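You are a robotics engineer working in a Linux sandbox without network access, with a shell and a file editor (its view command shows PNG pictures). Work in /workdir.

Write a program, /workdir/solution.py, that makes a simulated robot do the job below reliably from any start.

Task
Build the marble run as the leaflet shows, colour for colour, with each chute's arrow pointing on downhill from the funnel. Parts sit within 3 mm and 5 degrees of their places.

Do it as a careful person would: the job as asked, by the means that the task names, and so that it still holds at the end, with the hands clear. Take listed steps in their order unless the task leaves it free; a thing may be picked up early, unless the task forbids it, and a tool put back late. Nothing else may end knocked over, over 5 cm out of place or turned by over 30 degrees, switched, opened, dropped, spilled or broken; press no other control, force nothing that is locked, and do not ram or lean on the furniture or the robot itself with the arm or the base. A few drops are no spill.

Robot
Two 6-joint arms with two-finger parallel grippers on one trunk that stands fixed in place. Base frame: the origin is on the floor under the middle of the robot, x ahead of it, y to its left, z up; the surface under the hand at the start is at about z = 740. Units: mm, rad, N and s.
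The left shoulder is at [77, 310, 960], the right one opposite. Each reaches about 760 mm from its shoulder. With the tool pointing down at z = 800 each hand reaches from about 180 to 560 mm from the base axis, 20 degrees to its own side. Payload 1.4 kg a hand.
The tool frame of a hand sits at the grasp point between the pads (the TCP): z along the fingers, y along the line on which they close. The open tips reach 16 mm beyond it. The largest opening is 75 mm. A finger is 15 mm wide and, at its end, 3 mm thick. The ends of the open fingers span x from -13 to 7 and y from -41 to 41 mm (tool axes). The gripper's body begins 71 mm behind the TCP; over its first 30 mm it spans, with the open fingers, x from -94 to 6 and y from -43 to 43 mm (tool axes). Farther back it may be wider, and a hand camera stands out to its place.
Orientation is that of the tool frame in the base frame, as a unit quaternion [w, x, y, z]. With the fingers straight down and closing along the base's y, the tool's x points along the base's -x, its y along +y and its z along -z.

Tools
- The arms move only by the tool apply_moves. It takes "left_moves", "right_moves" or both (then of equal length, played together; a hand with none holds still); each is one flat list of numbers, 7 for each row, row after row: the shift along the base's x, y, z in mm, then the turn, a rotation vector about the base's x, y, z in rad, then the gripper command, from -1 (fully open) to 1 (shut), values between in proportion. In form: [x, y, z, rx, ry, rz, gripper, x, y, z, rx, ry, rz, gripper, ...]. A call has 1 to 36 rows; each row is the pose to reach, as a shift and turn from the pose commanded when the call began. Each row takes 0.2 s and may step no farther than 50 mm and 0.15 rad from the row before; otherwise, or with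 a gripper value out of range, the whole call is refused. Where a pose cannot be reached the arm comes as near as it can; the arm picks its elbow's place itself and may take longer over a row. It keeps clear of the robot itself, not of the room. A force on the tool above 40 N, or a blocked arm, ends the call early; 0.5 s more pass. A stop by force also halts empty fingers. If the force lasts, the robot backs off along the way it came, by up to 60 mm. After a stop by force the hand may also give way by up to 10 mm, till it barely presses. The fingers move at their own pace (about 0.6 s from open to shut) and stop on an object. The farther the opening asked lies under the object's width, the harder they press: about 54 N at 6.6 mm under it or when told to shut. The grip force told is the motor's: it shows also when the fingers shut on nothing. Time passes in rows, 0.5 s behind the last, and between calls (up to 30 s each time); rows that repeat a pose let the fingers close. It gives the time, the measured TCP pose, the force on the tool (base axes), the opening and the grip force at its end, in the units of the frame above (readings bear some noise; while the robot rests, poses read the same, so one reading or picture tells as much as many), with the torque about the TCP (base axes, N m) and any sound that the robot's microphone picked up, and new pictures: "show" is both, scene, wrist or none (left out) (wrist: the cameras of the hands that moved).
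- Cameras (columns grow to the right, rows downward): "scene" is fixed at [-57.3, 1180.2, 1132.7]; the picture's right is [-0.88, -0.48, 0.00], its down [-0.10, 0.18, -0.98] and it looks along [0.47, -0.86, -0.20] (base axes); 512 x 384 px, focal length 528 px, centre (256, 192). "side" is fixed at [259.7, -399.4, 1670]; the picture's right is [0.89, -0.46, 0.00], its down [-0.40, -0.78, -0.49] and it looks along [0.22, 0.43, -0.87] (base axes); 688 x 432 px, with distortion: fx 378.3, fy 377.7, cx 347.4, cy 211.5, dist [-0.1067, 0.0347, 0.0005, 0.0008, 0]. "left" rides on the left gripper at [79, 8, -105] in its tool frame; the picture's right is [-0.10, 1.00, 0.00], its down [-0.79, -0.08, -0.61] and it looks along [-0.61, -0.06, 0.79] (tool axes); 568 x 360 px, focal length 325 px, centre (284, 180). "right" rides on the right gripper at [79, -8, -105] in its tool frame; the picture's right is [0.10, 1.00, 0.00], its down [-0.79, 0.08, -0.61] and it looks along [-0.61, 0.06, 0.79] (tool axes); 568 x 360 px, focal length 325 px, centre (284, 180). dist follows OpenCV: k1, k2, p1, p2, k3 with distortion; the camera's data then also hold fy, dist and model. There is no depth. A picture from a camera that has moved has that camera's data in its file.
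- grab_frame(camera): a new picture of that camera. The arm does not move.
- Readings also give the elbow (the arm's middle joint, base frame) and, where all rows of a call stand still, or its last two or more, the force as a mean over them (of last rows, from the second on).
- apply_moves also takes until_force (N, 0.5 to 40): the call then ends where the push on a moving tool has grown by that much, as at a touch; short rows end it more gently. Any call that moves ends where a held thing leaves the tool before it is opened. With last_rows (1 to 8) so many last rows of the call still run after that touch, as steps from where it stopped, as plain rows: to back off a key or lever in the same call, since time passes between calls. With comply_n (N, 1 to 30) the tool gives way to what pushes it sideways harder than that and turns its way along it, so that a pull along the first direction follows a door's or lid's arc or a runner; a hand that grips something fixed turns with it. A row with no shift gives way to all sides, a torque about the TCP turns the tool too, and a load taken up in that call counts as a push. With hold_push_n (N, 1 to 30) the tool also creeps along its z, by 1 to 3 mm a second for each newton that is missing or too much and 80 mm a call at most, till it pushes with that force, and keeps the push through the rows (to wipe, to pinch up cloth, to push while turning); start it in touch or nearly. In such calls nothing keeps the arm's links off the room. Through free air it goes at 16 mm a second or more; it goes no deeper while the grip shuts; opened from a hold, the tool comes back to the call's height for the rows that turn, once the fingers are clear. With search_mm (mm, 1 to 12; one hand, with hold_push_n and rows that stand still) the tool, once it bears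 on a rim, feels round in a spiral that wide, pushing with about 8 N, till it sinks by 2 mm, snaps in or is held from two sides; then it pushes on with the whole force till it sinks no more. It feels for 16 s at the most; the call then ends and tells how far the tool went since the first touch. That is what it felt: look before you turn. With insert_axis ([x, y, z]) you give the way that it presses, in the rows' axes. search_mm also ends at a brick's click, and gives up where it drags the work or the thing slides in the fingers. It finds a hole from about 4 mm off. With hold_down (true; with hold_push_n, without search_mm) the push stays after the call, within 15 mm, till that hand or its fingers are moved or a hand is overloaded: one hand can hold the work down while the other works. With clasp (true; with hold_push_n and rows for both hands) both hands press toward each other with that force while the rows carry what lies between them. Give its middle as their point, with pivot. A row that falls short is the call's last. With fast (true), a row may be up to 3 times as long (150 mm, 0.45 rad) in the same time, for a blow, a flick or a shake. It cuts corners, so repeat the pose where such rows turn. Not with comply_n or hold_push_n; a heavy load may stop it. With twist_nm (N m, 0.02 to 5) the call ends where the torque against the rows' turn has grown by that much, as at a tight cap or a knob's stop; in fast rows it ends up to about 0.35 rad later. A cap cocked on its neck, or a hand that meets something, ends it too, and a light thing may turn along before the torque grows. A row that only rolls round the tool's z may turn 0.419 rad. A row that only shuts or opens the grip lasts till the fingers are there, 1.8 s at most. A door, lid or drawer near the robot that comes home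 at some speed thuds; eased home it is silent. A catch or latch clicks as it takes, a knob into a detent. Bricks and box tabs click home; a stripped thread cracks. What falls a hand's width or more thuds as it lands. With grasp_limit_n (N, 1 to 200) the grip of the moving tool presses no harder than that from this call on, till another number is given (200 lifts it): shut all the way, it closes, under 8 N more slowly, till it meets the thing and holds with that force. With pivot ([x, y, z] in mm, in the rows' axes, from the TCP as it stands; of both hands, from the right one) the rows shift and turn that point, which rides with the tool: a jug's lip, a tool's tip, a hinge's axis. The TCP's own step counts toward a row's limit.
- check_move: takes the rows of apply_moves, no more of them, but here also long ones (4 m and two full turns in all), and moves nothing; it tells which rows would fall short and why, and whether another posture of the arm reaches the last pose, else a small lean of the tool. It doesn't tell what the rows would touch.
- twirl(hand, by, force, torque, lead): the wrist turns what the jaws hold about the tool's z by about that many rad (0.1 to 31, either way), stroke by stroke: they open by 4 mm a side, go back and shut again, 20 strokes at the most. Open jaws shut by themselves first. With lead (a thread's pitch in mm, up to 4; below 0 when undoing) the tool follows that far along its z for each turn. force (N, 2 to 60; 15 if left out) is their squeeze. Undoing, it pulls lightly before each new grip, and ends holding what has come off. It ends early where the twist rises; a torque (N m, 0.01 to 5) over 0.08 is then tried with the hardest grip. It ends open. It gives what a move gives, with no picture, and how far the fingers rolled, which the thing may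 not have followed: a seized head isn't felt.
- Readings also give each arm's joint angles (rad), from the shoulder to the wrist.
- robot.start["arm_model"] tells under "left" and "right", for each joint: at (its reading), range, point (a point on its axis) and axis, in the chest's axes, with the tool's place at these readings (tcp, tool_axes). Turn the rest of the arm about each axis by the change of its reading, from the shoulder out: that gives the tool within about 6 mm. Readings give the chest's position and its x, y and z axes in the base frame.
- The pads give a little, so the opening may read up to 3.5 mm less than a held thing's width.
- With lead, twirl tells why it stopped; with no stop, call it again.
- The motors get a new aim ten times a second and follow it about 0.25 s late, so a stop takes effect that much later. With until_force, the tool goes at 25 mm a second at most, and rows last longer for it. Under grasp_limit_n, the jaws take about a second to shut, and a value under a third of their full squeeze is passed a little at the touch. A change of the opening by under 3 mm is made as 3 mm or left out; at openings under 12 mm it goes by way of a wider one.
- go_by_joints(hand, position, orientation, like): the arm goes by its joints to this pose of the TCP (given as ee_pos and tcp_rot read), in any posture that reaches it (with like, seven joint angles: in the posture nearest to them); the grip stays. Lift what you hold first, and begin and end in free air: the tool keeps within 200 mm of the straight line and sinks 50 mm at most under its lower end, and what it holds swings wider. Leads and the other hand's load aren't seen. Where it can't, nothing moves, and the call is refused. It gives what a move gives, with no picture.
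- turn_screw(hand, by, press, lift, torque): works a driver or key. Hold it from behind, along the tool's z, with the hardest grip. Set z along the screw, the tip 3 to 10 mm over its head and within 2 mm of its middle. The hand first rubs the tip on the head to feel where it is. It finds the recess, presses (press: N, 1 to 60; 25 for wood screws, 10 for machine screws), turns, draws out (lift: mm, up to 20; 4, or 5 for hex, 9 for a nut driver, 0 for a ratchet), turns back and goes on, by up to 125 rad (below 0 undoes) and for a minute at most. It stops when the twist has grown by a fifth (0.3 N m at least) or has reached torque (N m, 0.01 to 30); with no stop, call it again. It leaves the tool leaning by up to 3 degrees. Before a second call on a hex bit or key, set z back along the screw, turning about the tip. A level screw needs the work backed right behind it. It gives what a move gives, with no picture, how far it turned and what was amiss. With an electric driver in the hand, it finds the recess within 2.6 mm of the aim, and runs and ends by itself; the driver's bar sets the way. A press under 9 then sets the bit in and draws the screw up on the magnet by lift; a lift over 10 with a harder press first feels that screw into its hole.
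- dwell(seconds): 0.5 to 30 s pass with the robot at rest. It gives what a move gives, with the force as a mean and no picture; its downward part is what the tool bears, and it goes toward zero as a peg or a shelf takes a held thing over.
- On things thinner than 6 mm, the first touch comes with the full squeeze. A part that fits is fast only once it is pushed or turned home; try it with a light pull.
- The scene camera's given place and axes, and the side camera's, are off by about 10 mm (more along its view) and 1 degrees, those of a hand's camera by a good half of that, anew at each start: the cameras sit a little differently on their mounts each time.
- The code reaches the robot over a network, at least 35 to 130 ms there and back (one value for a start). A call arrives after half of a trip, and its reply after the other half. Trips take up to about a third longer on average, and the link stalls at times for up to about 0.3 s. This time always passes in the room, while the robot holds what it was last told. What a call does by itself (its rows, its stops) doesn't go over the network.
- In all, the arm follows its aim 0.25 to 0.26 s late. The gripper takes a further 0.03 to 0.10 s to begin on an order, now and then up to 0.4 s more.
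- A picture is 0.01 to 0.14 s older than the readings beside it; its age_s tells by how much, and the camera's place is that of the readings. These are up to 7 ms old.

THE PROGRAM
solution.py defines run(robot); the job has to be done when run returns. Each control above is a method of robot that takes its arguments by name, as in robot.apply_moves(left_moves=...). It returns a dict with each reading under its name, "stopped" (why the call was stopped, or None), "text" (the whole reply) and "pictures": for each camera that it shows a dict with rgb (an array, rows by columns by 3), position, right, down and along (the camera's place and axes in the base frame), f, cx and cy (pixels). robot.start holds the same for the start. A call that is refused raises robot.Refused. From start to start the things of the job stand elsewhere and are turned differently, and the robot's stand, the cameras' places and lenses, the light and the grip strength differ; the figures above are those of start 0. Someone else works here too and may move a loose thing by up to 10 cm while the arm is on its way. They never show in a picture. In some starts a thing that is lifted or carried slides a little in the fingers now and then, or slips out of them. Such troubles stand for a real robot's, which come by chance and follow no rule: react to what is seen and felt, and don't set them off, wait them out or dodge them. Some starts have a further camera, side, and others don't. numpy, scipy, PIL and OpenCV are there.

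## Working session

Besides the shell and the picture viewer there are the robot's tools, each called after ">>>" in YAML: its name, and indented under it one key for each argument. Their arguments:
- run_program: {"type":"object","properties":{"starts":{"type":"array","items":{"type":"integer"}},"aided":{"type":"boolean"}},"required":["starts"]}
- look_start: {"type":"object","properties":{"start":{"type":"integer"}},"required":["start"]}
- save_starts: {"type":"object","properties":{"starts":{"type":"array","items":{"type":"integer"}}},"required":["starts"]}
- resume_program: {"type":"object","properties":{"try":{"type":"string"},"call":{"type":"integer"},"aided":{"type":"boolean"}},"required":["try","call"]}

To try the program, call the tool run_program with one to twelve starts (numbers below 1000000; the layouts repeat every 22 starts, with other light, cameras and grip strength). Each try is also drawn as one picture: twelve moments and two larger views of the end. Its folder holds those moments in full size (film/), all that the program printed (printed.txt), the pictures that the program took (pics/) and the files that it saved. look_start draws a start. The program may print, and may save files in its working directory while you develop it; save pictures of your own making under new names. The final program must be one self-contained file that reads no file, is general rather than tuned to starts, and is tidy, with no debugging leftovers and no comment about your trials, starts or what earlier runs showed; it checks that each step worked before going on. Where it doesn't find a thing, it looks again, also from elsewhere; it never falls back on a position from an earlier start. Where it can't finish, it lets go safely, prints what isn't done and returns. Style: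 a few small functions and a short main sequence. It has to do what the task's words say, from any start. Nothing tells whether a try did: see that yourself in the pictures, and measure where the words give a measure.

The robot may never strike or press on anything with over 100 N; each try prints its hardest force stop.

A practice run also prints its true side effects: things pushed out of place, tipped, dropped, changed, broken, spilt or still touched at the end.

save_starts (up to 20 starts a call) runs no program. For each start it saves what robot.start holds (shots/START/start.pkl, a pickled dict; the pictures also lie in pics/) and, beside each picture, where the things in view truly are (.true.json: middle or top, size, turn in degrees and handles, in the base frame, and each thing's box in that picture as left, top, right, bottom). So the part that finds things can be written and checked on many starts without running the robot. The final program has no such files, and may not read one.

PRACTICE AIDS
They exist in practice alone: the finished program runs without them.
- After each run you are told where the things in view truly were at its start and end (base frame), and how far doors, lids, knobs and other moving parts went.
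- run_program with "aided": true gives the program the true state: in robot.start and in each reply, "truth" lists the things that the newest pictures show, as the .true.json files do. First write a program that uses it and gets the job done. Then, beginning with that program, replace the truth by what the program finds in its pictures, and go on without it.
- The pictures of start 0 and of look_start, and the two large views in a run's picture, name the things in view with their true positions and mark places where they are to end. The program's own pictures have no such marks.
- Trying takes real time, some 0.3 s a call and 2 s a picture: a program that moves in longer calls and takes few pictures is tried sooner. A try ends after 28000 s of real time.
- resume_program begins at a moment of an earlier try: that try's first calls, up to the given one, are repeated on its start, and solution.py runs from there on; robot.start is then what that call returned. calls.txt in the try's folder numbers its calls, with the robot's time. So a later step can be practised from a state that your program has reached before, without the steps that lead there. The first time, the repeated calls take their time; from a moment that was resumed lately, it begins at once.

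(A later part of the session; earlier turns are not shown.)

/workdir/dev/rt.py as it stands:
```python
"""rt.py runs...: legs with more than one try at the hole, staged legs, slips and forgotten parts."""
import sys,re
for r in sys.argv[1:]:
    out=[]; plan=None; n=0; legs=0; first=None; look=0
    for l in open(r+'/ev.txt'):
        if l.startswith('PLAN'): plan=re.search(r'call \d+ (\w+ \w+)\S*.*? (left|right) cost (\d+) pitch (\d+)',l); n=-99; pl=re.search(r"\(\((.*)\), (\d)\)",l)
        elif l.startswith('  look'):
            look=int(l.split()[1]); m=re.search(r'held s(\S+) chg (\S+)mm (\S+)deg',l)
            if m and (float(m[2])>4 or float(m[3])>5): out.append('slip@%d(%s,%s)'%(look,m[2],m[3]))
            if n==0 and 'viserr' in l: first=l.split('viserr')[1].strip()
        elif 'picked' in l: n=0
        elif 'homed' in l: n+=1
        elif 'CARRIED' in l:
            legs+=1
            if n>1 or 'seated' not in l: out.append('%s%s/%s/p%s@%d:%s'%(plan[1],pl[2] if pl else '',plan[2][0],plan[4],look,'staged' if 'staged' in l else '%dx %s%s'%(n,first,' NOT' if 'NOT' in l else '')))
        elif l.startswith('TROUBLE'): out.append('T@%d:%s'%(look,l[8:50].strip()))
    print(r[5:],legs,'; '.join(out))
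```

>>> run_program:
  starts: [2008,2009,2010,2011,2012,2013,2014,2015,2016,2017,2025]
  aided: true

```text
start 2008: the program ran to its end; ended at 773 s after 408 calls; force stops 0; side effects: none; picture: runs/037_start2008/film.png
truly, at the start (base frame, mm): marble run base middle [626.0, 50.0, 755.0], turned -110.0 degrees; red column middle [462.0, 239.0, 769.0], turned -88.0 degrees; red column middle [749.0, -110.0, 769.0], turned -80.0 degrees; red column middle [475.0, 378.0, 769.0], turned -91.0 degrees; blue column middle [446.0, -25.0, 769.0], turned -61.0 degrees; blue column middle [415.0, 319.0, 769.0], turned -76.0 degrees; yellow column middle [424.0, -265.0, 769.0], turned -82.0 degrees; green column middle [457.0, 150.0, 769.0], turned -80.0 degrees; orange chute middle [615.0, 269.0, 769.0], turned -94.0 degrees; purple chute middle [536.0, -206.0, 769.0], turned 103.0 degrees; teal chute middle [619.0, -173.0, 769.0], turned -80.0 degrees; yellow funnel middle [700.0, 277.0, 768.0], turned -101.0 degrees; pink turret middle [424.0, -162.0, 768.0], turned -104.0 degrees; pink turret middle [553.0, 232.0, 768.0], turned -89.0 degrees; pink turret middle [772.0, -194.0, 768.0], turned -64.0 degrees
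truly, at the end (base frame, mm): marble run base middle [597.0, 44.0, 755.0], turned -114.0 degrees; red column middle [670.0, 72.0, 789.0], turned -107.0 degrees; red column middle [669.0, 72.0, 885.0], turned -57.0 degrees; red column middle [669.0, 72.0, 837.0], turned -119.0 degrees; blue column middle [626.0, -29.0, 837.0], turned -75.0 degrees; blue column middle [626.0, -28.0, 789.0], turned -111.0 degrees; yellow column middle [525.0, 15.0, 789.0], turned -54.0 degrees; green column middle [569.0, 116.0, 789.0], turned -84.0 degrees; orange chute middle [647.0, 21.0, 933.0], turned -113.0 degrees; purple chute middle [575.0, -7.0, 885.0], turned 157.0 degrees; teal chute middle [547.0, 65.0, 837.0], turned 66.0 degrees; yellow funnel middle [669.0, 72.0, 980.0], turned -117.0 degrees; pink turret middle [626.0, -29.0, 980.0], turned -101.0 degrees; pink turret middle [569.0, 115.0, 884.0], turned -112.0 degrees; pink turret middle [524.0, 13.0, 932.0], turned -34.0 degrees
calls 408 robot time 772.9 real 611 cpu 97

start 2009: the program ran to its end; ended at 712 s after 408 calls; force stops 0; side effects: none; picture: runs/037_start2009/film.png
truly, at the start (base frame, mm): marble run base middle [546.0, 67.0, 755.0], turned -99.0 degrees; red column middle [406.0, 228.0, 769.0], turned -117.0 degrees; red column middle [692.0, -113.0, 769.0], turned -103.0 degrees; red column middle [526.0, 397.0, 769.0], turned -85.0 degrees; blue column middle [456.0, -100.0, 769.0], turned -63.0 degrees; blue column middle [473.0, 329.0, 769.0], turned -83.0 degrees; yellow column middle [436.0, -260.0, 769.0], turned -66.0 degrees; green column middle [472.0, 226.0, 769.0], turned -89.0 degrees; orange chute middle [622.0, 269.0, 769.0], turned -96.0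 degrees; purple chute middle [539.0, -163.0, 769.0], turned 87.0 degrees; teal chute middle [614.0, -225.0, 769.0], turned -90.0 degrees; yellow funnel middle [708.0, 234.0, 768.0], turned -86.0 degrees; pink turret middle [467.0, -166.0, 768.0], turned -101.0 degrees; pink turret middle [547.0, 309.0, 768.0], turned -77.0 degrees; pink turret middle [753.0, -189.0, 768.0], turned -110.0 degrees
truly, at the end (base frame, mm): marble run base middle [543.0, 71.0, 755.0], turned -101.0 degrees; red column middle [607.0, 115.0, 789.0], turned -105.0 degrees; red column middle [606.0, 115.0, 885.0], turned -95.0 degrees; red column middle [607.0, 115.0, 837.0], turned -118.0 degrees; blue column middle [587.0, 7.0, 837.0], turned -46.0 degrees; blue column middle [587.0, 7.0, 789.0], turned -118.0 degrees; yellow column middle [479.0, 27.0, 789.0], turned -38.0 degrees; green column middle [499.0, 135.0, 789.0], turned -101.0 degrees; orange chute middle [596.0, 62.0, 933.0], turned -100.0 degrees; purple chute middle [533.0, 17.0, 885.0], turned 170.0 degrees; teal chute middle [489.0, 81.0, 837.0], turned 79.0 degrees; yellow funnel middle [606.0, 116.0, 980.0], turned -91.0 degrees; pink turret middle [478.0, 28.0, 932.0], turned -76.0 degrees; pink turret middle [500.0, 135.0, 884.0], turned -99.0 degrees; pink turret middle [586.0, 8.0, 980.0], turned -83.0 degrees
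Trouble: the red column is not where it was
calls 408 robot time 711.6 real 578 cpu 74

start 2010: the program ran to its end; ended at 823 s after 437 calls; force stops 0; side effects: none; picture: runs/037_start2010/film.png
truly, at the start (base frame, mm): marble run base middle [590.0, 24.0, 755.0], turned -89.0 degrees; red column middle [472.0, 232.0, 769.0], turned -67.0 degrees; red column middle [750.0, -21.0, 769.0], turned -117.0 degrees; red column middle [514.0, 379.0, 769.0], turned -119.0 degrees; blue column middle [407.0, -39.0, 769.0], turned -58.0 degrees; blue column middle [439.0, 325.0, 769.0], turned -106.0 degrees; yellow column middle [403.0, -139.0, 769.0], turned -82.0 degrees; green column middle [532.0, 171.0, 769.0], turned -87.0 degrees; orange chute middle [602.0, 274.0, 769.0], turned -91.0 degrees; purple chute middle [550.0, -200.0, 769.0], turned 92.0 degrees; teal chute middle [617.0, -174.0, 769.0], turned -99.0 degrees; yellow funnel middle [721.0, 204.0, 768.0], turned -101.0 degrees; pink turret middle [482.0, -169.0, 768.0], turned -101.0 degrees; pink turret middle [525.0, 314.0, 768.0], turned -104.0 degrees; pink turret middle [764.0, -168.0, 768.0], turned -91.0 degrees
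truly, at the end (base frame, mm): marble run base middle [560.0, 29.0, 755.0], turned -98.0 degrees; red column middle [622.0, 76.0, 837.0], turned -85.0 degrees; red column middle [623.0, 75.0, 789.0], turned -131.0 degrees; red column middle [622.0, 76.0, 885.0], turned -161.0 degrees; blue column middle [606.0, -33.0, 837.0], turned -79.0 degrees; blue column middle [607.0, -33.0, 789.0], turned -141.0 degrees; yellow column middle [497.0, -17.0, 789.0], turned -80.0 degrees; green column middle [514.0, 92.0, 789.0], turned -103.0 degrees; orange chute middle [614.0, 21.0, 933.0], turned -98.0 degrees; purple chute middle [552.0, -25.0, 885.0], turned 172.0 degrees; teal chute middle [505.0, 37.0, 837.0], turned 82.0 degrees; yellow funnel middle [621.0, 76.0, 980.0], turned -113.0 degrees; pink turret middle [606.0, -33.0, 980.0], turned -88.0 degrees; pink turret middle [513.0, 91.0, 884.0], turned -121.0 degrees; pink turret middle [497.0, -17.0, 932.0], turned -70.0 degrees
calls 437 robot time 822.6 real 682 cpu 97

start 2011: the program ran to its end; ended at 848 s after 451 calls; force stops 0; side effects: none; picture: runs/037_start2011/film.png
truly, at the start (base frame, mm): marble run base middle [631.0, 60.0, 755.0], turned -96.0 degrees; red column middle [470.0, 214.0, 769.0], turned -69.0 degrees; red column middle [716.0, -87.0, 769.0], turned -82.0 degrees; red column middle [471.0, 356.0, 769.0], turned -105.0 degrees; blue column middle [463.0, 1.0, 769.0], turned -88.0 degrees; blue column middle [535.0, 358.0, 769.0], turned -72.0 degrees; yellow column middle [400.0, -250.0, 769.0], turned -74.0 degrees; green column middle [539.0, 232.0, 769.0], turned -96.0 degrees; orange chute middle [614.0, 265.0, 769.0], turned -101.0 degrees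; purple chute middle [535.0, -205.0, 769.0], turned 77.0 degrees; teal chute middle [616.0, -198.0, 769.0], turned -85.0 degrees; yellow funnel middle [708.0, 256.0, 768.0], turned -92.0 degrees; pink turret middle [406.0, -86.0, 768.0], turned -74.0 degrees; pink turret middle [540.0, 290.0, 768.0], turned -90.0 degrees; pink turret middle [738.0, -221.0, 768.0], turned -77.0 degrees
truly, at the end (base frame, mm): marble run base middle [604.0, 47.0, 755.0], turned -100.0 degrees; red column middle [668.0, 92.0, 789.0], turned -79.0 degrees; red column middle [666.0, 92.0, 885.0], turned -80.0 degrees; red column middle [667.0, 92.0, 837.0], turned -139.0 degrees; blue column middle [650.0, -17.0, 789.0], turned -100.0 degrees; blue column middle [649.0, -17.0, 837.0], turned -84.0 degrees; yellow column middle [540.0, 2.0, 789.0], turned -52.0 degrees; green column middle [559.0, 110.0, 789.0], turned -63.0 degrees; orange chute middle [658.0, 38.0, 933.0], turned -99.0 degrees; purple chute middle [595.0, -7.0, 885.0], turned 170.0 degrees; teal chute middle [550.0, 56.0, 837.0], turned 80.0 degrees; yellow funnel middle [667.0, 93.0, 980.0], turned -103.0 degrees; pink turret middle [542.0, 2.0, 932.0], turned -52.0 degrees; pink turret middle [559.0, 110.0, 884.0], turned -109.0 degrees; pink turret middle [650.0, -16.0, 980.0], turned -54.0 degrees
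calls 451 robot time 847.4 real 667 cpu 83

start 2012: the program ran to its end; ended at 806 s after 458 calls; force stops 0; side effects: none; picture: runs/037_start2012/film.png
truly, at the start (base frame, mm): marble run base middle [580.0, 50.0, 755.0], turned -69.0 degrees; red column middle [465.0, 215.0, 769.0], turned -110.0 degrees; red column middle [694.0, -130.0, 769.0], turned -125.0 degrees; red column middle [525.0, 370.0, 769.0], turned -93.0 degrees; blue column middle [406.0, 8.0, 769.0], turned -100.0 degrees; blue column middle [402.0, 280.0, 769.0], turned -107.0 degrees; yellow column middle [450.0, -252.0, 769.0], turned -90.0 degrees; green column middle [533.0, 210.0, 769.0], turned -105.0 degrees; orange chute middle [617.0, 270.0, 769.0], turned -99.0 degrees; purple chute middle [548.0, -212.0, 769.0], turned 100.0 degrees; teal chute middle [619.0, -171.0, 769.0], turned -84.0 degrees; yellow funnel middle [718.0, 243.0, 768.0], turned -88.0 degrees; pink turret middle [418.0, -88.0, 768.0], turned -94.0 degrees; pink turret middle [542.0, 277.0, 768.0], turned -91.0 degrees; pink turret middle [704.0, -220.0, 768.0], turned -100.0 degrees
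truly, at the end (base frame, mm): marble run base middle [553.0, 46.0, 755.0], turned -79.0 degrees; red column middle [596.0, 111.0, 837.0], turned -117.0 degrees; red column middle [595.0, 111.0, 885.0], turned -82.0 degrees; red column middle [596.0, 111.0, 789.0], turned -128.0 degrees; blue column middle [617.0, 3.0, 789.0], turned -95.0 degrees; blue column middle [618.0, 3.0, 837.0], turned -146.0 degrees; yellow column middle [509.0, -19.0, 789.0], turned -67.0 degrees; green column middle [488.0, 89.0, 789.0], turned -131.0 degrees; orange chute middle [606.0, 58.0, 933.0], turned -78.0 degrees; purple chute middle [564.0, -8.0, 885.0], turned -168.0 degrees; teal chute middle [499.0, 35.0, 837.0], turned 101.0 degrees; yellow funnel middle [595.0, 112.0, 980.0], turned -108.0 degrees; pink turret middle [511.0, -18.0, 932.0], turned -95.0 degrees; pink turret middle [488.0, 89.0, 884.0], turned -114.0 degrees; pink turret middle [618.0, 5.0, 980.0], turned -77.0 degrees
Trouble: the yellow column is not where it was
calls 458 robot time 806.1 real 648 cpu 80

start 2013: the program ran to its end; ended at 763 s after 440 calls; force stops 0; side effects: none; picture: runs/037_start2013/film.png
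truly, at the start (base frame, mm): marble run base middle [570.0, 57.0, 755.0], turned -80.0 degrees; red column middle [485.0, 223.0, 769.0], turned -74.0 degrees; red column middle [689.0, -93.0, 769.0], turned -119.0 degrees; red column middle [534.0, 356.0, 769.0], turned -91.0 degrees; blue column middle [450.0, -126.0, 769.0], turned -118.0 degrees; blue column middle [409.0, 284.0, 769.0], turned -83.0 degrees; yellow column middle [450.0, -257.0, 769.0], turned -64.0 degrees; green column middle [559.0, 213.0, 769.0], turned -96.0 degrees; orange chute middle [626.0, 288.0, 769.0], turned -95.0 degrees; purple chute middle [543.0, -212.0, 769.0], turned 86.0 degrees; teal chute middle [625.0, -149.0, 769.0], turned -88.0 degrees; yellow funnel middle [706.0, 225.0, 768.0], turned -90.0 degrees; pink turret middle [417.0, -190.0, 768.0], turned -92.0 degrees; pink turret middle [493.0, 287.0, 768.0], turned -92.0 degrees; pink turret middle [712.0, -224.0, 768.0], turned -111.0 degrees
truly, at the end (base frame, mm): marble run base middle [537.0, 52.0, 755.0], turned -89.0 degrees; red column middle [590.0, 108.0, 837.0], turned -83.0 degrees; red column middle [591.0, 107.0, 885.0], turned -85.0 degrees; red column middle [591.0, 108.0, 789.0], turned -128.0 degrees; blue column middle [593.0, -2.0, 837.0], turned -103.0 degrees; blue column middle [593.0, -1.0, 789.0], turned -115.0 degrees; yellow column middle [484.0, -5.0, 789.0], turned -48.0 degrees; green column middle [481.0, 105.0, 789.0], turned -118.0 degrees; orange chute middle [593.0, 52.0, 933.0], turned -89.0 degrees; purple chute middle [538.0, -3.0, 885.0], turned -179.0 degrees; teal chute middle [482.0, 50.0, 837.0], turned 91.0 degrees; yellow funnel middle [591.0, 107.0, 980.0], turned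 -110.0 degrees; pink turret middle [484.0, -4.0, 932.0], turned -78.0 degrees; pink turret middle [481.0, 104.0, 884.0], turned -130.0 degrees; pink turret middle [594.0, -3.0, 980.0], turned -93.0 degrees
calls 440 robot time 762.8 real 637 cpu 77

start 2014: the program ran to its end; ended at 735 s after 414 calls; force stops 0; side effects: none; picture: runs/037_start2014/film.png
truly, at the start (base frame, mm): marble run base middle [560.0, 50.0, 755.0], turned -96.0 degrees; red column middle [411.0, 226.0, 769.0], turned -94.0 degrees; red column middle [703.0, -107.0, 769.0], turned -115.0 degrees; red column middle [525.0, 365.0, 769.0], turned -108.0 degrees; blue column middle [404.0, -5.0, 769.0], turned -94.0 degrees; blue column middle [462.0, 308.0, 769.0], turned -87.0 degrees; yellow column middle [426.0, -289.0, 769.0], turned -78.0 degrees; green column middle [507.0, 218.0, 769.0], turned -86.0 degrees; orange chute middle [623.0, 291.0, 769.0], turned -97.0 degrees; purple chute middle [536.0, -174.0, 769.0], turned 90.0 degrees; teal chute middle [625.0, -150.0, 769.0], turned -96.0 degrees; yellow funnel middle [731.0, 162.0, 768.0], turned -78.0 degrees; pink turret middle [447.0, -131.0, 768.0], turned -71.0 degrees; pink turret middle [547.0, 287.0, 768.0], turned -114.0 degrees; pink turret middle [724.0, -181.0, 768.0], turned -102.0 degrees
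truly, at the end (base frame, mm): marble run base middle [531.0, 40.0, 755.0], turned -101.0 degrees; red column middle [596.0, 83.0, 789.0], turned -108.0 degrees; red column middle [595.0, 84.0, 885.0], turned -102.0 degrees; red column middle [596.0, 84.0, 837.0], turned -151.0 degrees; blue column middle [576.0, -25.0, 837.0], turned -108.0 degrees; blue column middle [575.0, -25.0, 789.0], turned -131.0 degrees; yellow column middle [467.0, -4.0, 789.0], turned -54.0 degrees; green column middle [488.0, 104.0, 789.0], turned -101.0 degrees; orange chute middle [585.0, 29.0, 933.0], turned -100.0 degrees; purple chute middle [522.0, -14.0, 885.0], turned 169.0 degrees; teal chute middle [478.0, 50.0, 837.0], turned 79.0 degrees; yellow funnel middle [594.0, 84.0, 980.0], turned -99.0 degrees; pink turret middle [467.0, -4.0, 932.0], turned -54.0 degrees; pink turret middle [489.0, 104.0, 884.0], turned -137.0 degrees; pink turret middle [576.0, -25.0, 980.0], turned -87.0 degrees
calls 414 robot time 735.2 real 594 cpu 75

start 2015: the program ran to its end; ended at 734 s after 414 calls; force stops 0; side effects: none; picture: runs/037_start2015/film.png
truly, at the start (base frame, mm): marble run base middle [619.0, 19.0, 755.0], turned -83.0 degrees; red column middle [428.0, 185.0, 769.0], turned -92.0 degrees; red column middle [712.0, -142.0, 769.0], turned -120.0 degrees; red column middle [462.0, 304.0, 769.0], turned -101.0 degrees; blue column middle [410.0, -69.0, 769.0], turned -91.0 degrees; blue column middle [440.0, 249.0, 769.0], turned -91.0 degrees; yellow column middle [455.0, -359.0, 769.0], turned -120.0 degrees; green column middle [426.0, 107.0, 769.0], turned -78.0 degrees; orange chute middle [601.0, 261.0, 769.0], turned -93.0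 degrees; purple chute middle [522.0, -253.0, 769.0], turned 92.0 degrees; teal chute middle [585.0, -261.0, 769.0], turned -90.0 degrees; yellow funnel middle [683.0, 231.0, 768.0], turned -93.0 degrees; pink turret middle [444.0, -280.0, 768.0], turned -88.0 degrees; pink turret middle [498.0, 207.0, 768.0], turned -83.0 degrees; pink turret middle [690.0, -277.0, 768.0], turned -62.0 degrees
truly, at the end (base frame, mm): marble run base middle [586.0, 13.0, 755.0], turned -91.0 degrees; red column middle [642.0, 67.0, 837.0], turned -100.0 degrees; red column middle [642.0, 67.0, 789.0], turned -102.0 degrees; red column middle [642.0, 67.0, 885.0], turned -121.0 degrees; blue column middle [640.0, -42.0, 837.0], turned -106.0 degrees; blue column middle [640.0, -43.0, 789.0], turned -132.0 degrees; yellow column middle [530.0, -40.0, 789.0], turned -91.0 degrees; green column middle [533.0, 70.0, 789.0], turned -92.0 degrees; orange chute middle [642.0, 12.0, 933.0], turned -91.0 degrees; purple chute middle [585.0, -41.0, 885.0], turned 178.0 degrees; teal chute middle [532.0, 15.0, 837.0], turned 88.0 degrees; yellow funnel middle [643.0, 67.0, 980.0], turned -108.0 degrees; pink turret middle [530.0, -39.0, 932.0], turned -65.0 degrees; pink turret middle [641.0, -43.0, 980.0], turned -111.0 degrees; pink turret middle [533.0, 69.0, 884.0], turned -24.0 degrees
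calls 414 robot time 733.5 real 620 cpu 72

start 2016: the program ran to its end; ended at 790 s after 442 calls; force stops 0; side effects: none; picture: runs/037_start2016/film.png
truly, at the start (base frame, mm): marble run base middle [612.0, 59.0, 755.0], turned -74.0 degrees; red column middle [437.0, 202.0, 769.0], turned -121.0 degrees; red column middle [722.0, -105.0, 769.0], turned -118.0 degrees; red column middle [454.0, 358.0, 769.0], turned -99.0 degrees; blue column middle [409.0, -83.0, 769.0], turned -56.0 degrees; blue column middle [455.0, 286.0, 769.0], turned -120.0 degrees; yellow column middle [566.0, -321.0, 769.0], turned -60.0 degrees; green column middle [545.0, 225.0, 769.0], turned -80.0 degrees; orange chute middle [631.0, 300.0, 769.0], turned -89.0 degrees; purple chute middle [541.0, -185.0, 769.0], turned 75.0 degrees; teal chute middle [633.0, -198.0, 769.0], turned -90.0 degrees; yellow funnel middle [728.0, 284.0, 768.0], turned -106.0 degrees; pink turret middle [444.0, -211.0, 768.0], turned -82.0 degrees; pink turret middle [567.0, 322.0, 768.0], turned -100.0 degrees; pink turret middle [744.0, -203.0, 768.0], turned -76.0 degrees
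truly, at the end (base frame, mm): marble run base middle [579.0, 49.0, 755.0], turned -82.0 degrees; red column middle [625.0, 112.0, 789.0], turned -128.0 degrees; red column middle [624.0, 112.0, 885.0], turned -116.0 degrees; red column middle [625.0, 111.0, 837.0], turned -132.0 degrees; blue column middle [642.0, 3.0, 789.0], turned -41.0 degrees; blue column middle [641.0, 3.0, 837.0], turned -153.0 degrees; yellow column middle [533.0, -13.0, 789.0], turned -35.0 degrees; green column middle [516.0, 95.0, 789.0], turned -103.0 degrees; orange chute middle [633.0, 58.0, 933.0], turned -81.0 degrees; purple chute middle [587.0, -4.0, 885.0], turned -172.0 degrees; teal chute middle [524.0, 41.0, 837.0], turned 99.0 degrees; yellow funnel middle [624.0, 112.0, 980.0], turned -127.0 degrees; pink turret middle [533.0, -12.0, 932.0], turned -70.0 degrees; pink turret middle [516.0, 95.0, 884.0], turned -131.0 degrees; pink turret middle [641.0, 4.0, 980.0], turned -54.0 degrees
calls 442 robot time 789.5 real 662 cpu 83

start 2017: the program ran to its end; ended at 711 s after 423 calls; force stops 0; side effects: none; picture: runs/037_start2017/film.png
truly, at the start (base frame, mm): marble run base middle [531.0, -100.0, 755.0], turned -77.0 degrees; red column middle [352.0, 49.0, 769.0], turned -75.0 degrees; red column middle [709.0, -245.0, 769.0], turned -80.0 degrees; red column middle [561.0, 272.0, 769.0], turned -67.0 degrees; blue column middle [368.0, -196.0, 769.0], turned -74.0 degrees; blue column middle [426.0, 199.0, 769.0], turned -112.0 degrees; yellow column middle [439.0, -397.0, 769.0], turned -99.0 degrees; green column middle [413.0, 67.0, 769.0], turned -88.0 degrees; orange chute middle [564.0, 137.0, 769.0], turned -97.0 degrees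; purple chute middle [507.0, -377.0, 769.0], turned 90.0 degrees; teal chute middle [570.0, -341.0, 769.0], turned -92.0 degrees; yellow funnel middle [661.0, 106.0, 768.0], turned -80.0 degrees; pink turret middle [376.0, -269.0, 768.0], turned -66.0 degrees; pink turret middle [461.0, 129.0, 768.0], turned -89.0 degrees; pink turret middle [656.0, -343.0, 768.0], turned -115.0 degrees
truly, at the end (base frame, mm): marble run base middle [531.0, -100.0, 755.0], turned -77.0 degrees; red column middle [572.0, -34.0, 837.0], turned -98.0 degrees; red column middle [573.0, -34.0, 885.0], turned -60.0 degrees; red column middle [572.0, -34.0, 789.0], turned -107.0 degrees; blue column middle [598.0, -141.0, 789.0], turned -77.0 degrees; blue column middle [598.0, -141.0, 837.0], turned -137.0 degrees; yellow column middle [491.0, -166.0, 789.0], turned -73.0 degrees; green column middle [465.0, -59.0, 789.0], turned -95.0 degrees; orange chute middle [585.0, -88.0, 933.0], turned -77.0 degrees; purple chute middle [544.0, -153.0, 885.0], turned -167.0 degrees; teal chute middle [478.0, -112.0, 837.0], turned 103.0 degrees; yellow funnel middle [573.0, -34.0, 980.0], turned -96.0 degrees; pink turret middle [491.0, -165.0, 932.0], turned -42.0 degrees; pink turret middle [466.0, -58.0, 884.0], turned -106.0 degrees; pink turret middle [598.0, -141.0, 980.0], turned -103.0 degrees
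Trouble: the red column is not where it was
calls 423 robot time 711.2 real 601 cpu 73

start 2025: the program ran to its end; ended at 700 s after 377 calls; force stops 0; side effects: none; picture: runs/037_start2025/film.png
truly, at the start (base frame, mm): marble run base middle [603.0, 48.0, 755.0], turned -114.0 degrees; red column middle [425.0, 99.0, 769.0], turned -64.0 degrees; red column middle [737.0, -120.0, 769.0], turned -89.0 degrees; red column middle [486.0, 360.0, 769.0], turned -85.0 degrees; blue column middle [421.0, -101.0, 769.0], turned -92.0 degrees; blue column middle [465.0, 286.0, 769.0], turned -95.0 degrees; yellow column middle [489.0, -332.0, 769.0], turned -76.0 degrees; green column middle [521.0, 218.0, 769.0], turned -110.0 degrees; orange chute middle [609.0, 301.0, 769.0], turned -85.0 degrees; purple chute middle [533.0, -220.0, 769.0], turned 93.0 degrees; teal chute middle [628.0, -184.0, 769.0], turned -95.0 degrees; yellow funnel middle [730.0, 249.0, 768.0], turned -73.0 degrees; pink turret middle [456.0, -238.0, 768.0], turned -73.0 degrees; pink turret middle [541.0, 281.0, 768.0], turned -86.0 degrees; pink turret middle [733.0, -198.0, 768.0], turned -93.0 degrees
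truly, at the end (base frame, mm): marble run base middle [575.0, 44.0, 755.0], turned -117.0 degrees; red column middle [648.0, 69.0, 837.0], turned -58.0 degrees; red column middle [648.0, 68.0, 789.0], turned -42.0 degrees; red column middle [649.0, 68.0, 885.0], turned -116.0 degrees; blue column middle [599.0, -30.0, 789.0], turned -94.0 degrees; blue column middle [599.0, -30.0, 837.0], turned -122.0 degrees; yellow column middle [500.0, 20.0, 789.0], turned -41.0 degrees; green column middle [550.0, 118.0, 789.0], turned -137.0 degrees; orange chute middle [623.0, 19.0, 933.0], turned -117.0 degrees; purple chute middle [549.0, -6.0, 885.0], turned 153.0 degrees; teal chute middle [525.0, 69.0, 837.0], turned 63.0 degrees; yellow funnel middle [648.0, 67.0, 980.0], turned -92.0 degrees; pink turret middle [500.0, 19.0, 932.0], turned -46.0 degrees; pink turret middle [549.0, 117.0, 884.0], turned -96.0 degrees; pink turret middle [598.0, -30.0, 980.0], turned -77.0 degrees
calls 377 robot time 700.2 real 571 cpu 71
```

```bash
cd /workdir; export OPENBLAS_NUM_THREADS=1; python dev/rt.py runs/037_* | cut -c1-250; python dev/nm.py runs/037_*; python dev/fin3.py runs/037_*
```

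```text
037_start2008 15 slip@63(9.2,5.6); teal chute/r/p36@67:staged
037_start2009 15 T@8:the red column is not where it was; yellow column0/r/p31@37:2x [ 1.2 -1.4 -0.4]; teal chute/r/p27@71:staged
037_start2010 16 slip@8(4.5,2.7); teal chute/r/p27@12:staged; yellow column0/r/p31@42:3x [-0.6 -1.5 -0.8]; slip@80(5.5,1.7); teal chute/r/p27@83:staged
037_start2011 16 red column0/l/p50@16:2x [-0.2 -1.5 -0.9]; blue column1/l/p58@53:2x [ 0.   0.1 -1. ]; slip@72(5.2,2.8); teal chute/r/p36@76:staged; red column/r/p58@92:staged
037_start2012 15 red column0/l/p38@19:3x [-1.6 -1.  -1.2]; T@30:the yellow column is not where it was; slip@75(9.0,6.0); teal chute/r/p36@79:staged
037_start2013 15 blue column0/l/p48@27:2x [ 1.5  2.1 -1.5]; teal chute/r/p27@77:staged
037_start2014 15 red column0/l/p38@17:3x [ 0.1 -0.5 -0.9]; teal chute/r/p27@67:staged; slip@76(5.5,2.7); slip@140(4.3,4.7)
037_start2015 15 teal chute/r/p27@72:staged
037_start2016 15 red column0/l/p38@16:2x [-0.7 -0.4 -1.3]; teal chute/r/p45@72:staged
037_start2017 15 T@6:the red column is not where it was; green column0/r/p31@48:2x [-0.1 -1.3  0.3]; slip@67(6.7,3.4); teal chute/r/p36@72:staged; slip@107(4.9,4.1); slip@139(7.3,4.1)
037_start2025 15 teal chute/r/p27@68:staged; slip@71(5.2,3.7)
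red    column 0 left 0.7 held [0.12 0.07 0.73] [0.23 0.26] free [0.06 0.01] end [ 0.02 -0.01] [0.28 0.24] worst [0.5 0.5 0.5]
blue   column 0 left 0.6 held [0.28 0.1  0.82] [0.32 0.38] free [ 0.2  -0.08] end [ 0.07 -0.27] [0.39 0.26] worst [0.8 0.9 0.9]
yellow column 0 left 0.0 held [0.49 0.12 1.  ] [0.45 0.21] free [-0.1   0.15] end [-0.07  0.08] [0.35 0.33] worst [0.6 0.6 0.7]
green  column 0 left 0.8 held [0.58 0.22 1.  ] [0.29 0.44] free [0.33 0.05] end [0.09 0.13] [0.25 0.16] worst [0.4 0.4 0.6]
blue   column 1 left 0.5 held [ 0.26 -0.27  1.09] [0.87 0.45] free [-0.13 -0.4 ] end [0.16 0.08] [0.44 0.47] worst [0.7 1.  1.2]
red    column 1 left 0.9 held [0.34 0.14 1.27] [0.88 0.55] free [-0.07 -0.17] end [-0.37 -0.01] [0.32 0.48] worst [0.9 0.9 1. ]
teal   chute  1 left 0.6 held [1.27 0.03 0.82] [0.81 0.63] free [0.2  0.03] end [-0.01  0.02] [0.49 0.36] worst [0.8 0.9 0.9]
red    column 2 left 0.4 held [0.44 0.36 1.45] [0.91 0.44] free [-0.12 -0.1 ] end [-0.49  0.17] [0.63 0.66] worst [1.2 1.3 1.6]
purple chute  2 left 0.0 held [ 1.65 -0.1   0.91] [1.33 0.49] free [0.37 0.02] end [0.09 0.17] [0.56 0.47] worst [1.1 1.2 1.2]
orange chute  3 left 0.9 held [-0.45  0.43  1.45] [1.22 0.86] free [-0.28  0.16] end [-0.28 -0.02] [0.72 0.62] worst [1.4 1.5 1.5]
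pink   turret 4 left 0.0 held [0.08 0.09 1.18] [1.46 1.02] free [ 0.   -0.29] end [0.31 0.17] [0.72 0.91] worst [1.4 1.5 2.3]
pink   turret 2 left 0.9 held [0.36 0.26 1.18] [0.96 0.84] free [0.22 0.12] end [0.15 0.23] [0.61 0.86] worst [1.4 1.5 1.6]
pink   turret 3 left 0.1 held [0.17 0.37 1.18] [1.17 0.98] free [0.12 0.29] end [0.2  0.21] [1.01 0.86] worst [1.5 1.7 2.5]
yellow funnel 4 left 1.0 held [0.15 0.3  1.73] [1.76 0.53] free [-0.17 -0.51] end [-0.64  0.01] [0.97 0.7 ] worst [1.6 1.8 2. ]
```

View /workdir/runs/037_start2013/film.png

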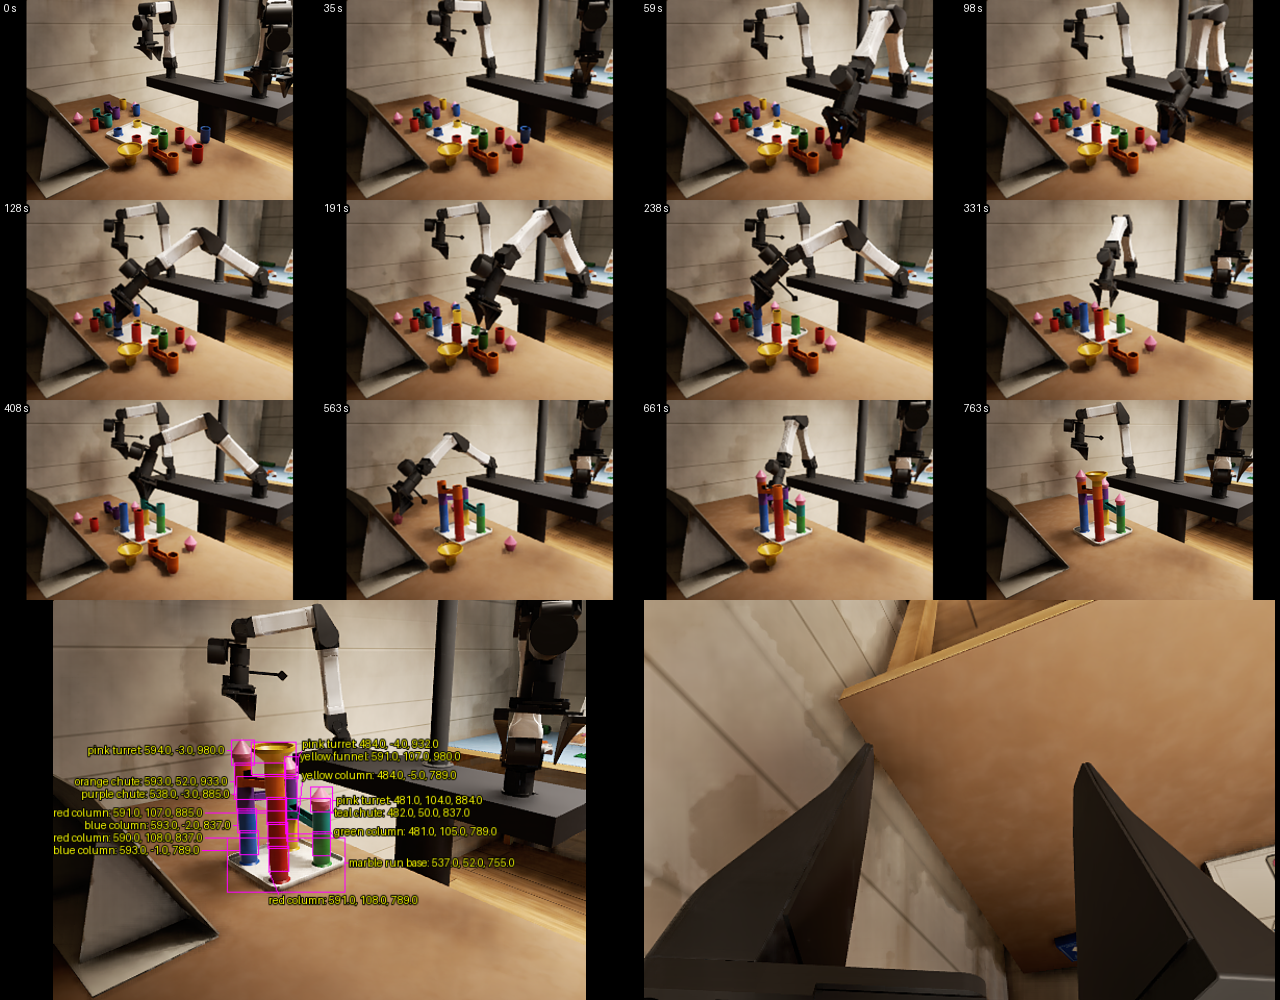

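```bash
cd /workdir; cat src/*.py > solution.py; python -m py_compile solution.py && (python -m pyflakes solution.py 2>/dev/null | head); cp solution.py final_v10.py; wc -l solution.py; grep -n "open(\|pickle\|truth\|import " solution.py | grep -v "arm.open\|def open"; awk 'length>100' solution.py | wc -l; grep -n "#" solution.py | grep -iv "^[0-9]*:# -----" | cut -c1-130
```

```text
2084 solution.py
5:from collections import Counter, namedtuple
6:from contextlib import suppress
7:from functools import lru_cache
8:from itertools import product
10:import cv2
11:import numpy as np
12:from scipy.linalg import block_diag
13:from scipy.optimize import least_squares
14:from scipy.spatial.transform import Rotation
0
20:# A place of the leaflet: the part, the towers it stands in (a chute's arrow points from the
21:# first to the second) and its storey.
156:# The outline of a finger in the tool frame, with y counted from its pad.
227:# The convex pieces of each kind of part; z runs up from its foot, a chute's arrow along x.
240:# Each kind as short upright drums (x, y, z, radius, half height), for keeping clear of it.
323:# For each colour, rows of weights on a pixel's log(rgb + 0.05), rgb and 1: the best row wins.
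347:# A piece of a thing as drawn; points on its visible outline, hollow on the rim of a tube's dark
348:# opening; and how well the thing shows in a picture.
640:# How far, in pixels, edges are sought in the rounds of a fit, and how much blur swells an outline.
643:# The attitudes in which each kind can lie on the table when it isn't upright.
661:# How far each kind turns in the fingers, about the tool's axes.
664:# What each mm and rad by which a held part would have slid counts against believing it.
1124:# How far to either side the arms go at most: a wall may stand beside the table.
1177:# Where the pads close on each kind: the lines they meet at, the width there, the opening to come
1178:# with, the top of that stretch and, with their costs, the heights the fingertips may come down to.
1186:# The heights on its axis at which a part that has fallen over is taken.
1192:# Ways to hold a part: the tool's poses in the part's frame, their costs and the hold they share.
1530:# How far the joints' readings may be off.
1532:# How far each joint trails its command going up and going down, and how that grows with the reach.
1535:# The least step that each joint takes, and the step not worth taking.
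1729:# Poses to look from: the arm's heading inward, its reach, the height and the pitch of the hand.
1734:# How far beyond its hole a part is aimed as it enters and as it is pushed home: a foot that bears
1735:# on something slides outward, most of all on a firm socket. Further tries aim farther and nearer,
1736:# since the camera tells distance worst.
1740:# The room left under a carried chute for its free end, which sinks if it turns in the fingers.
```

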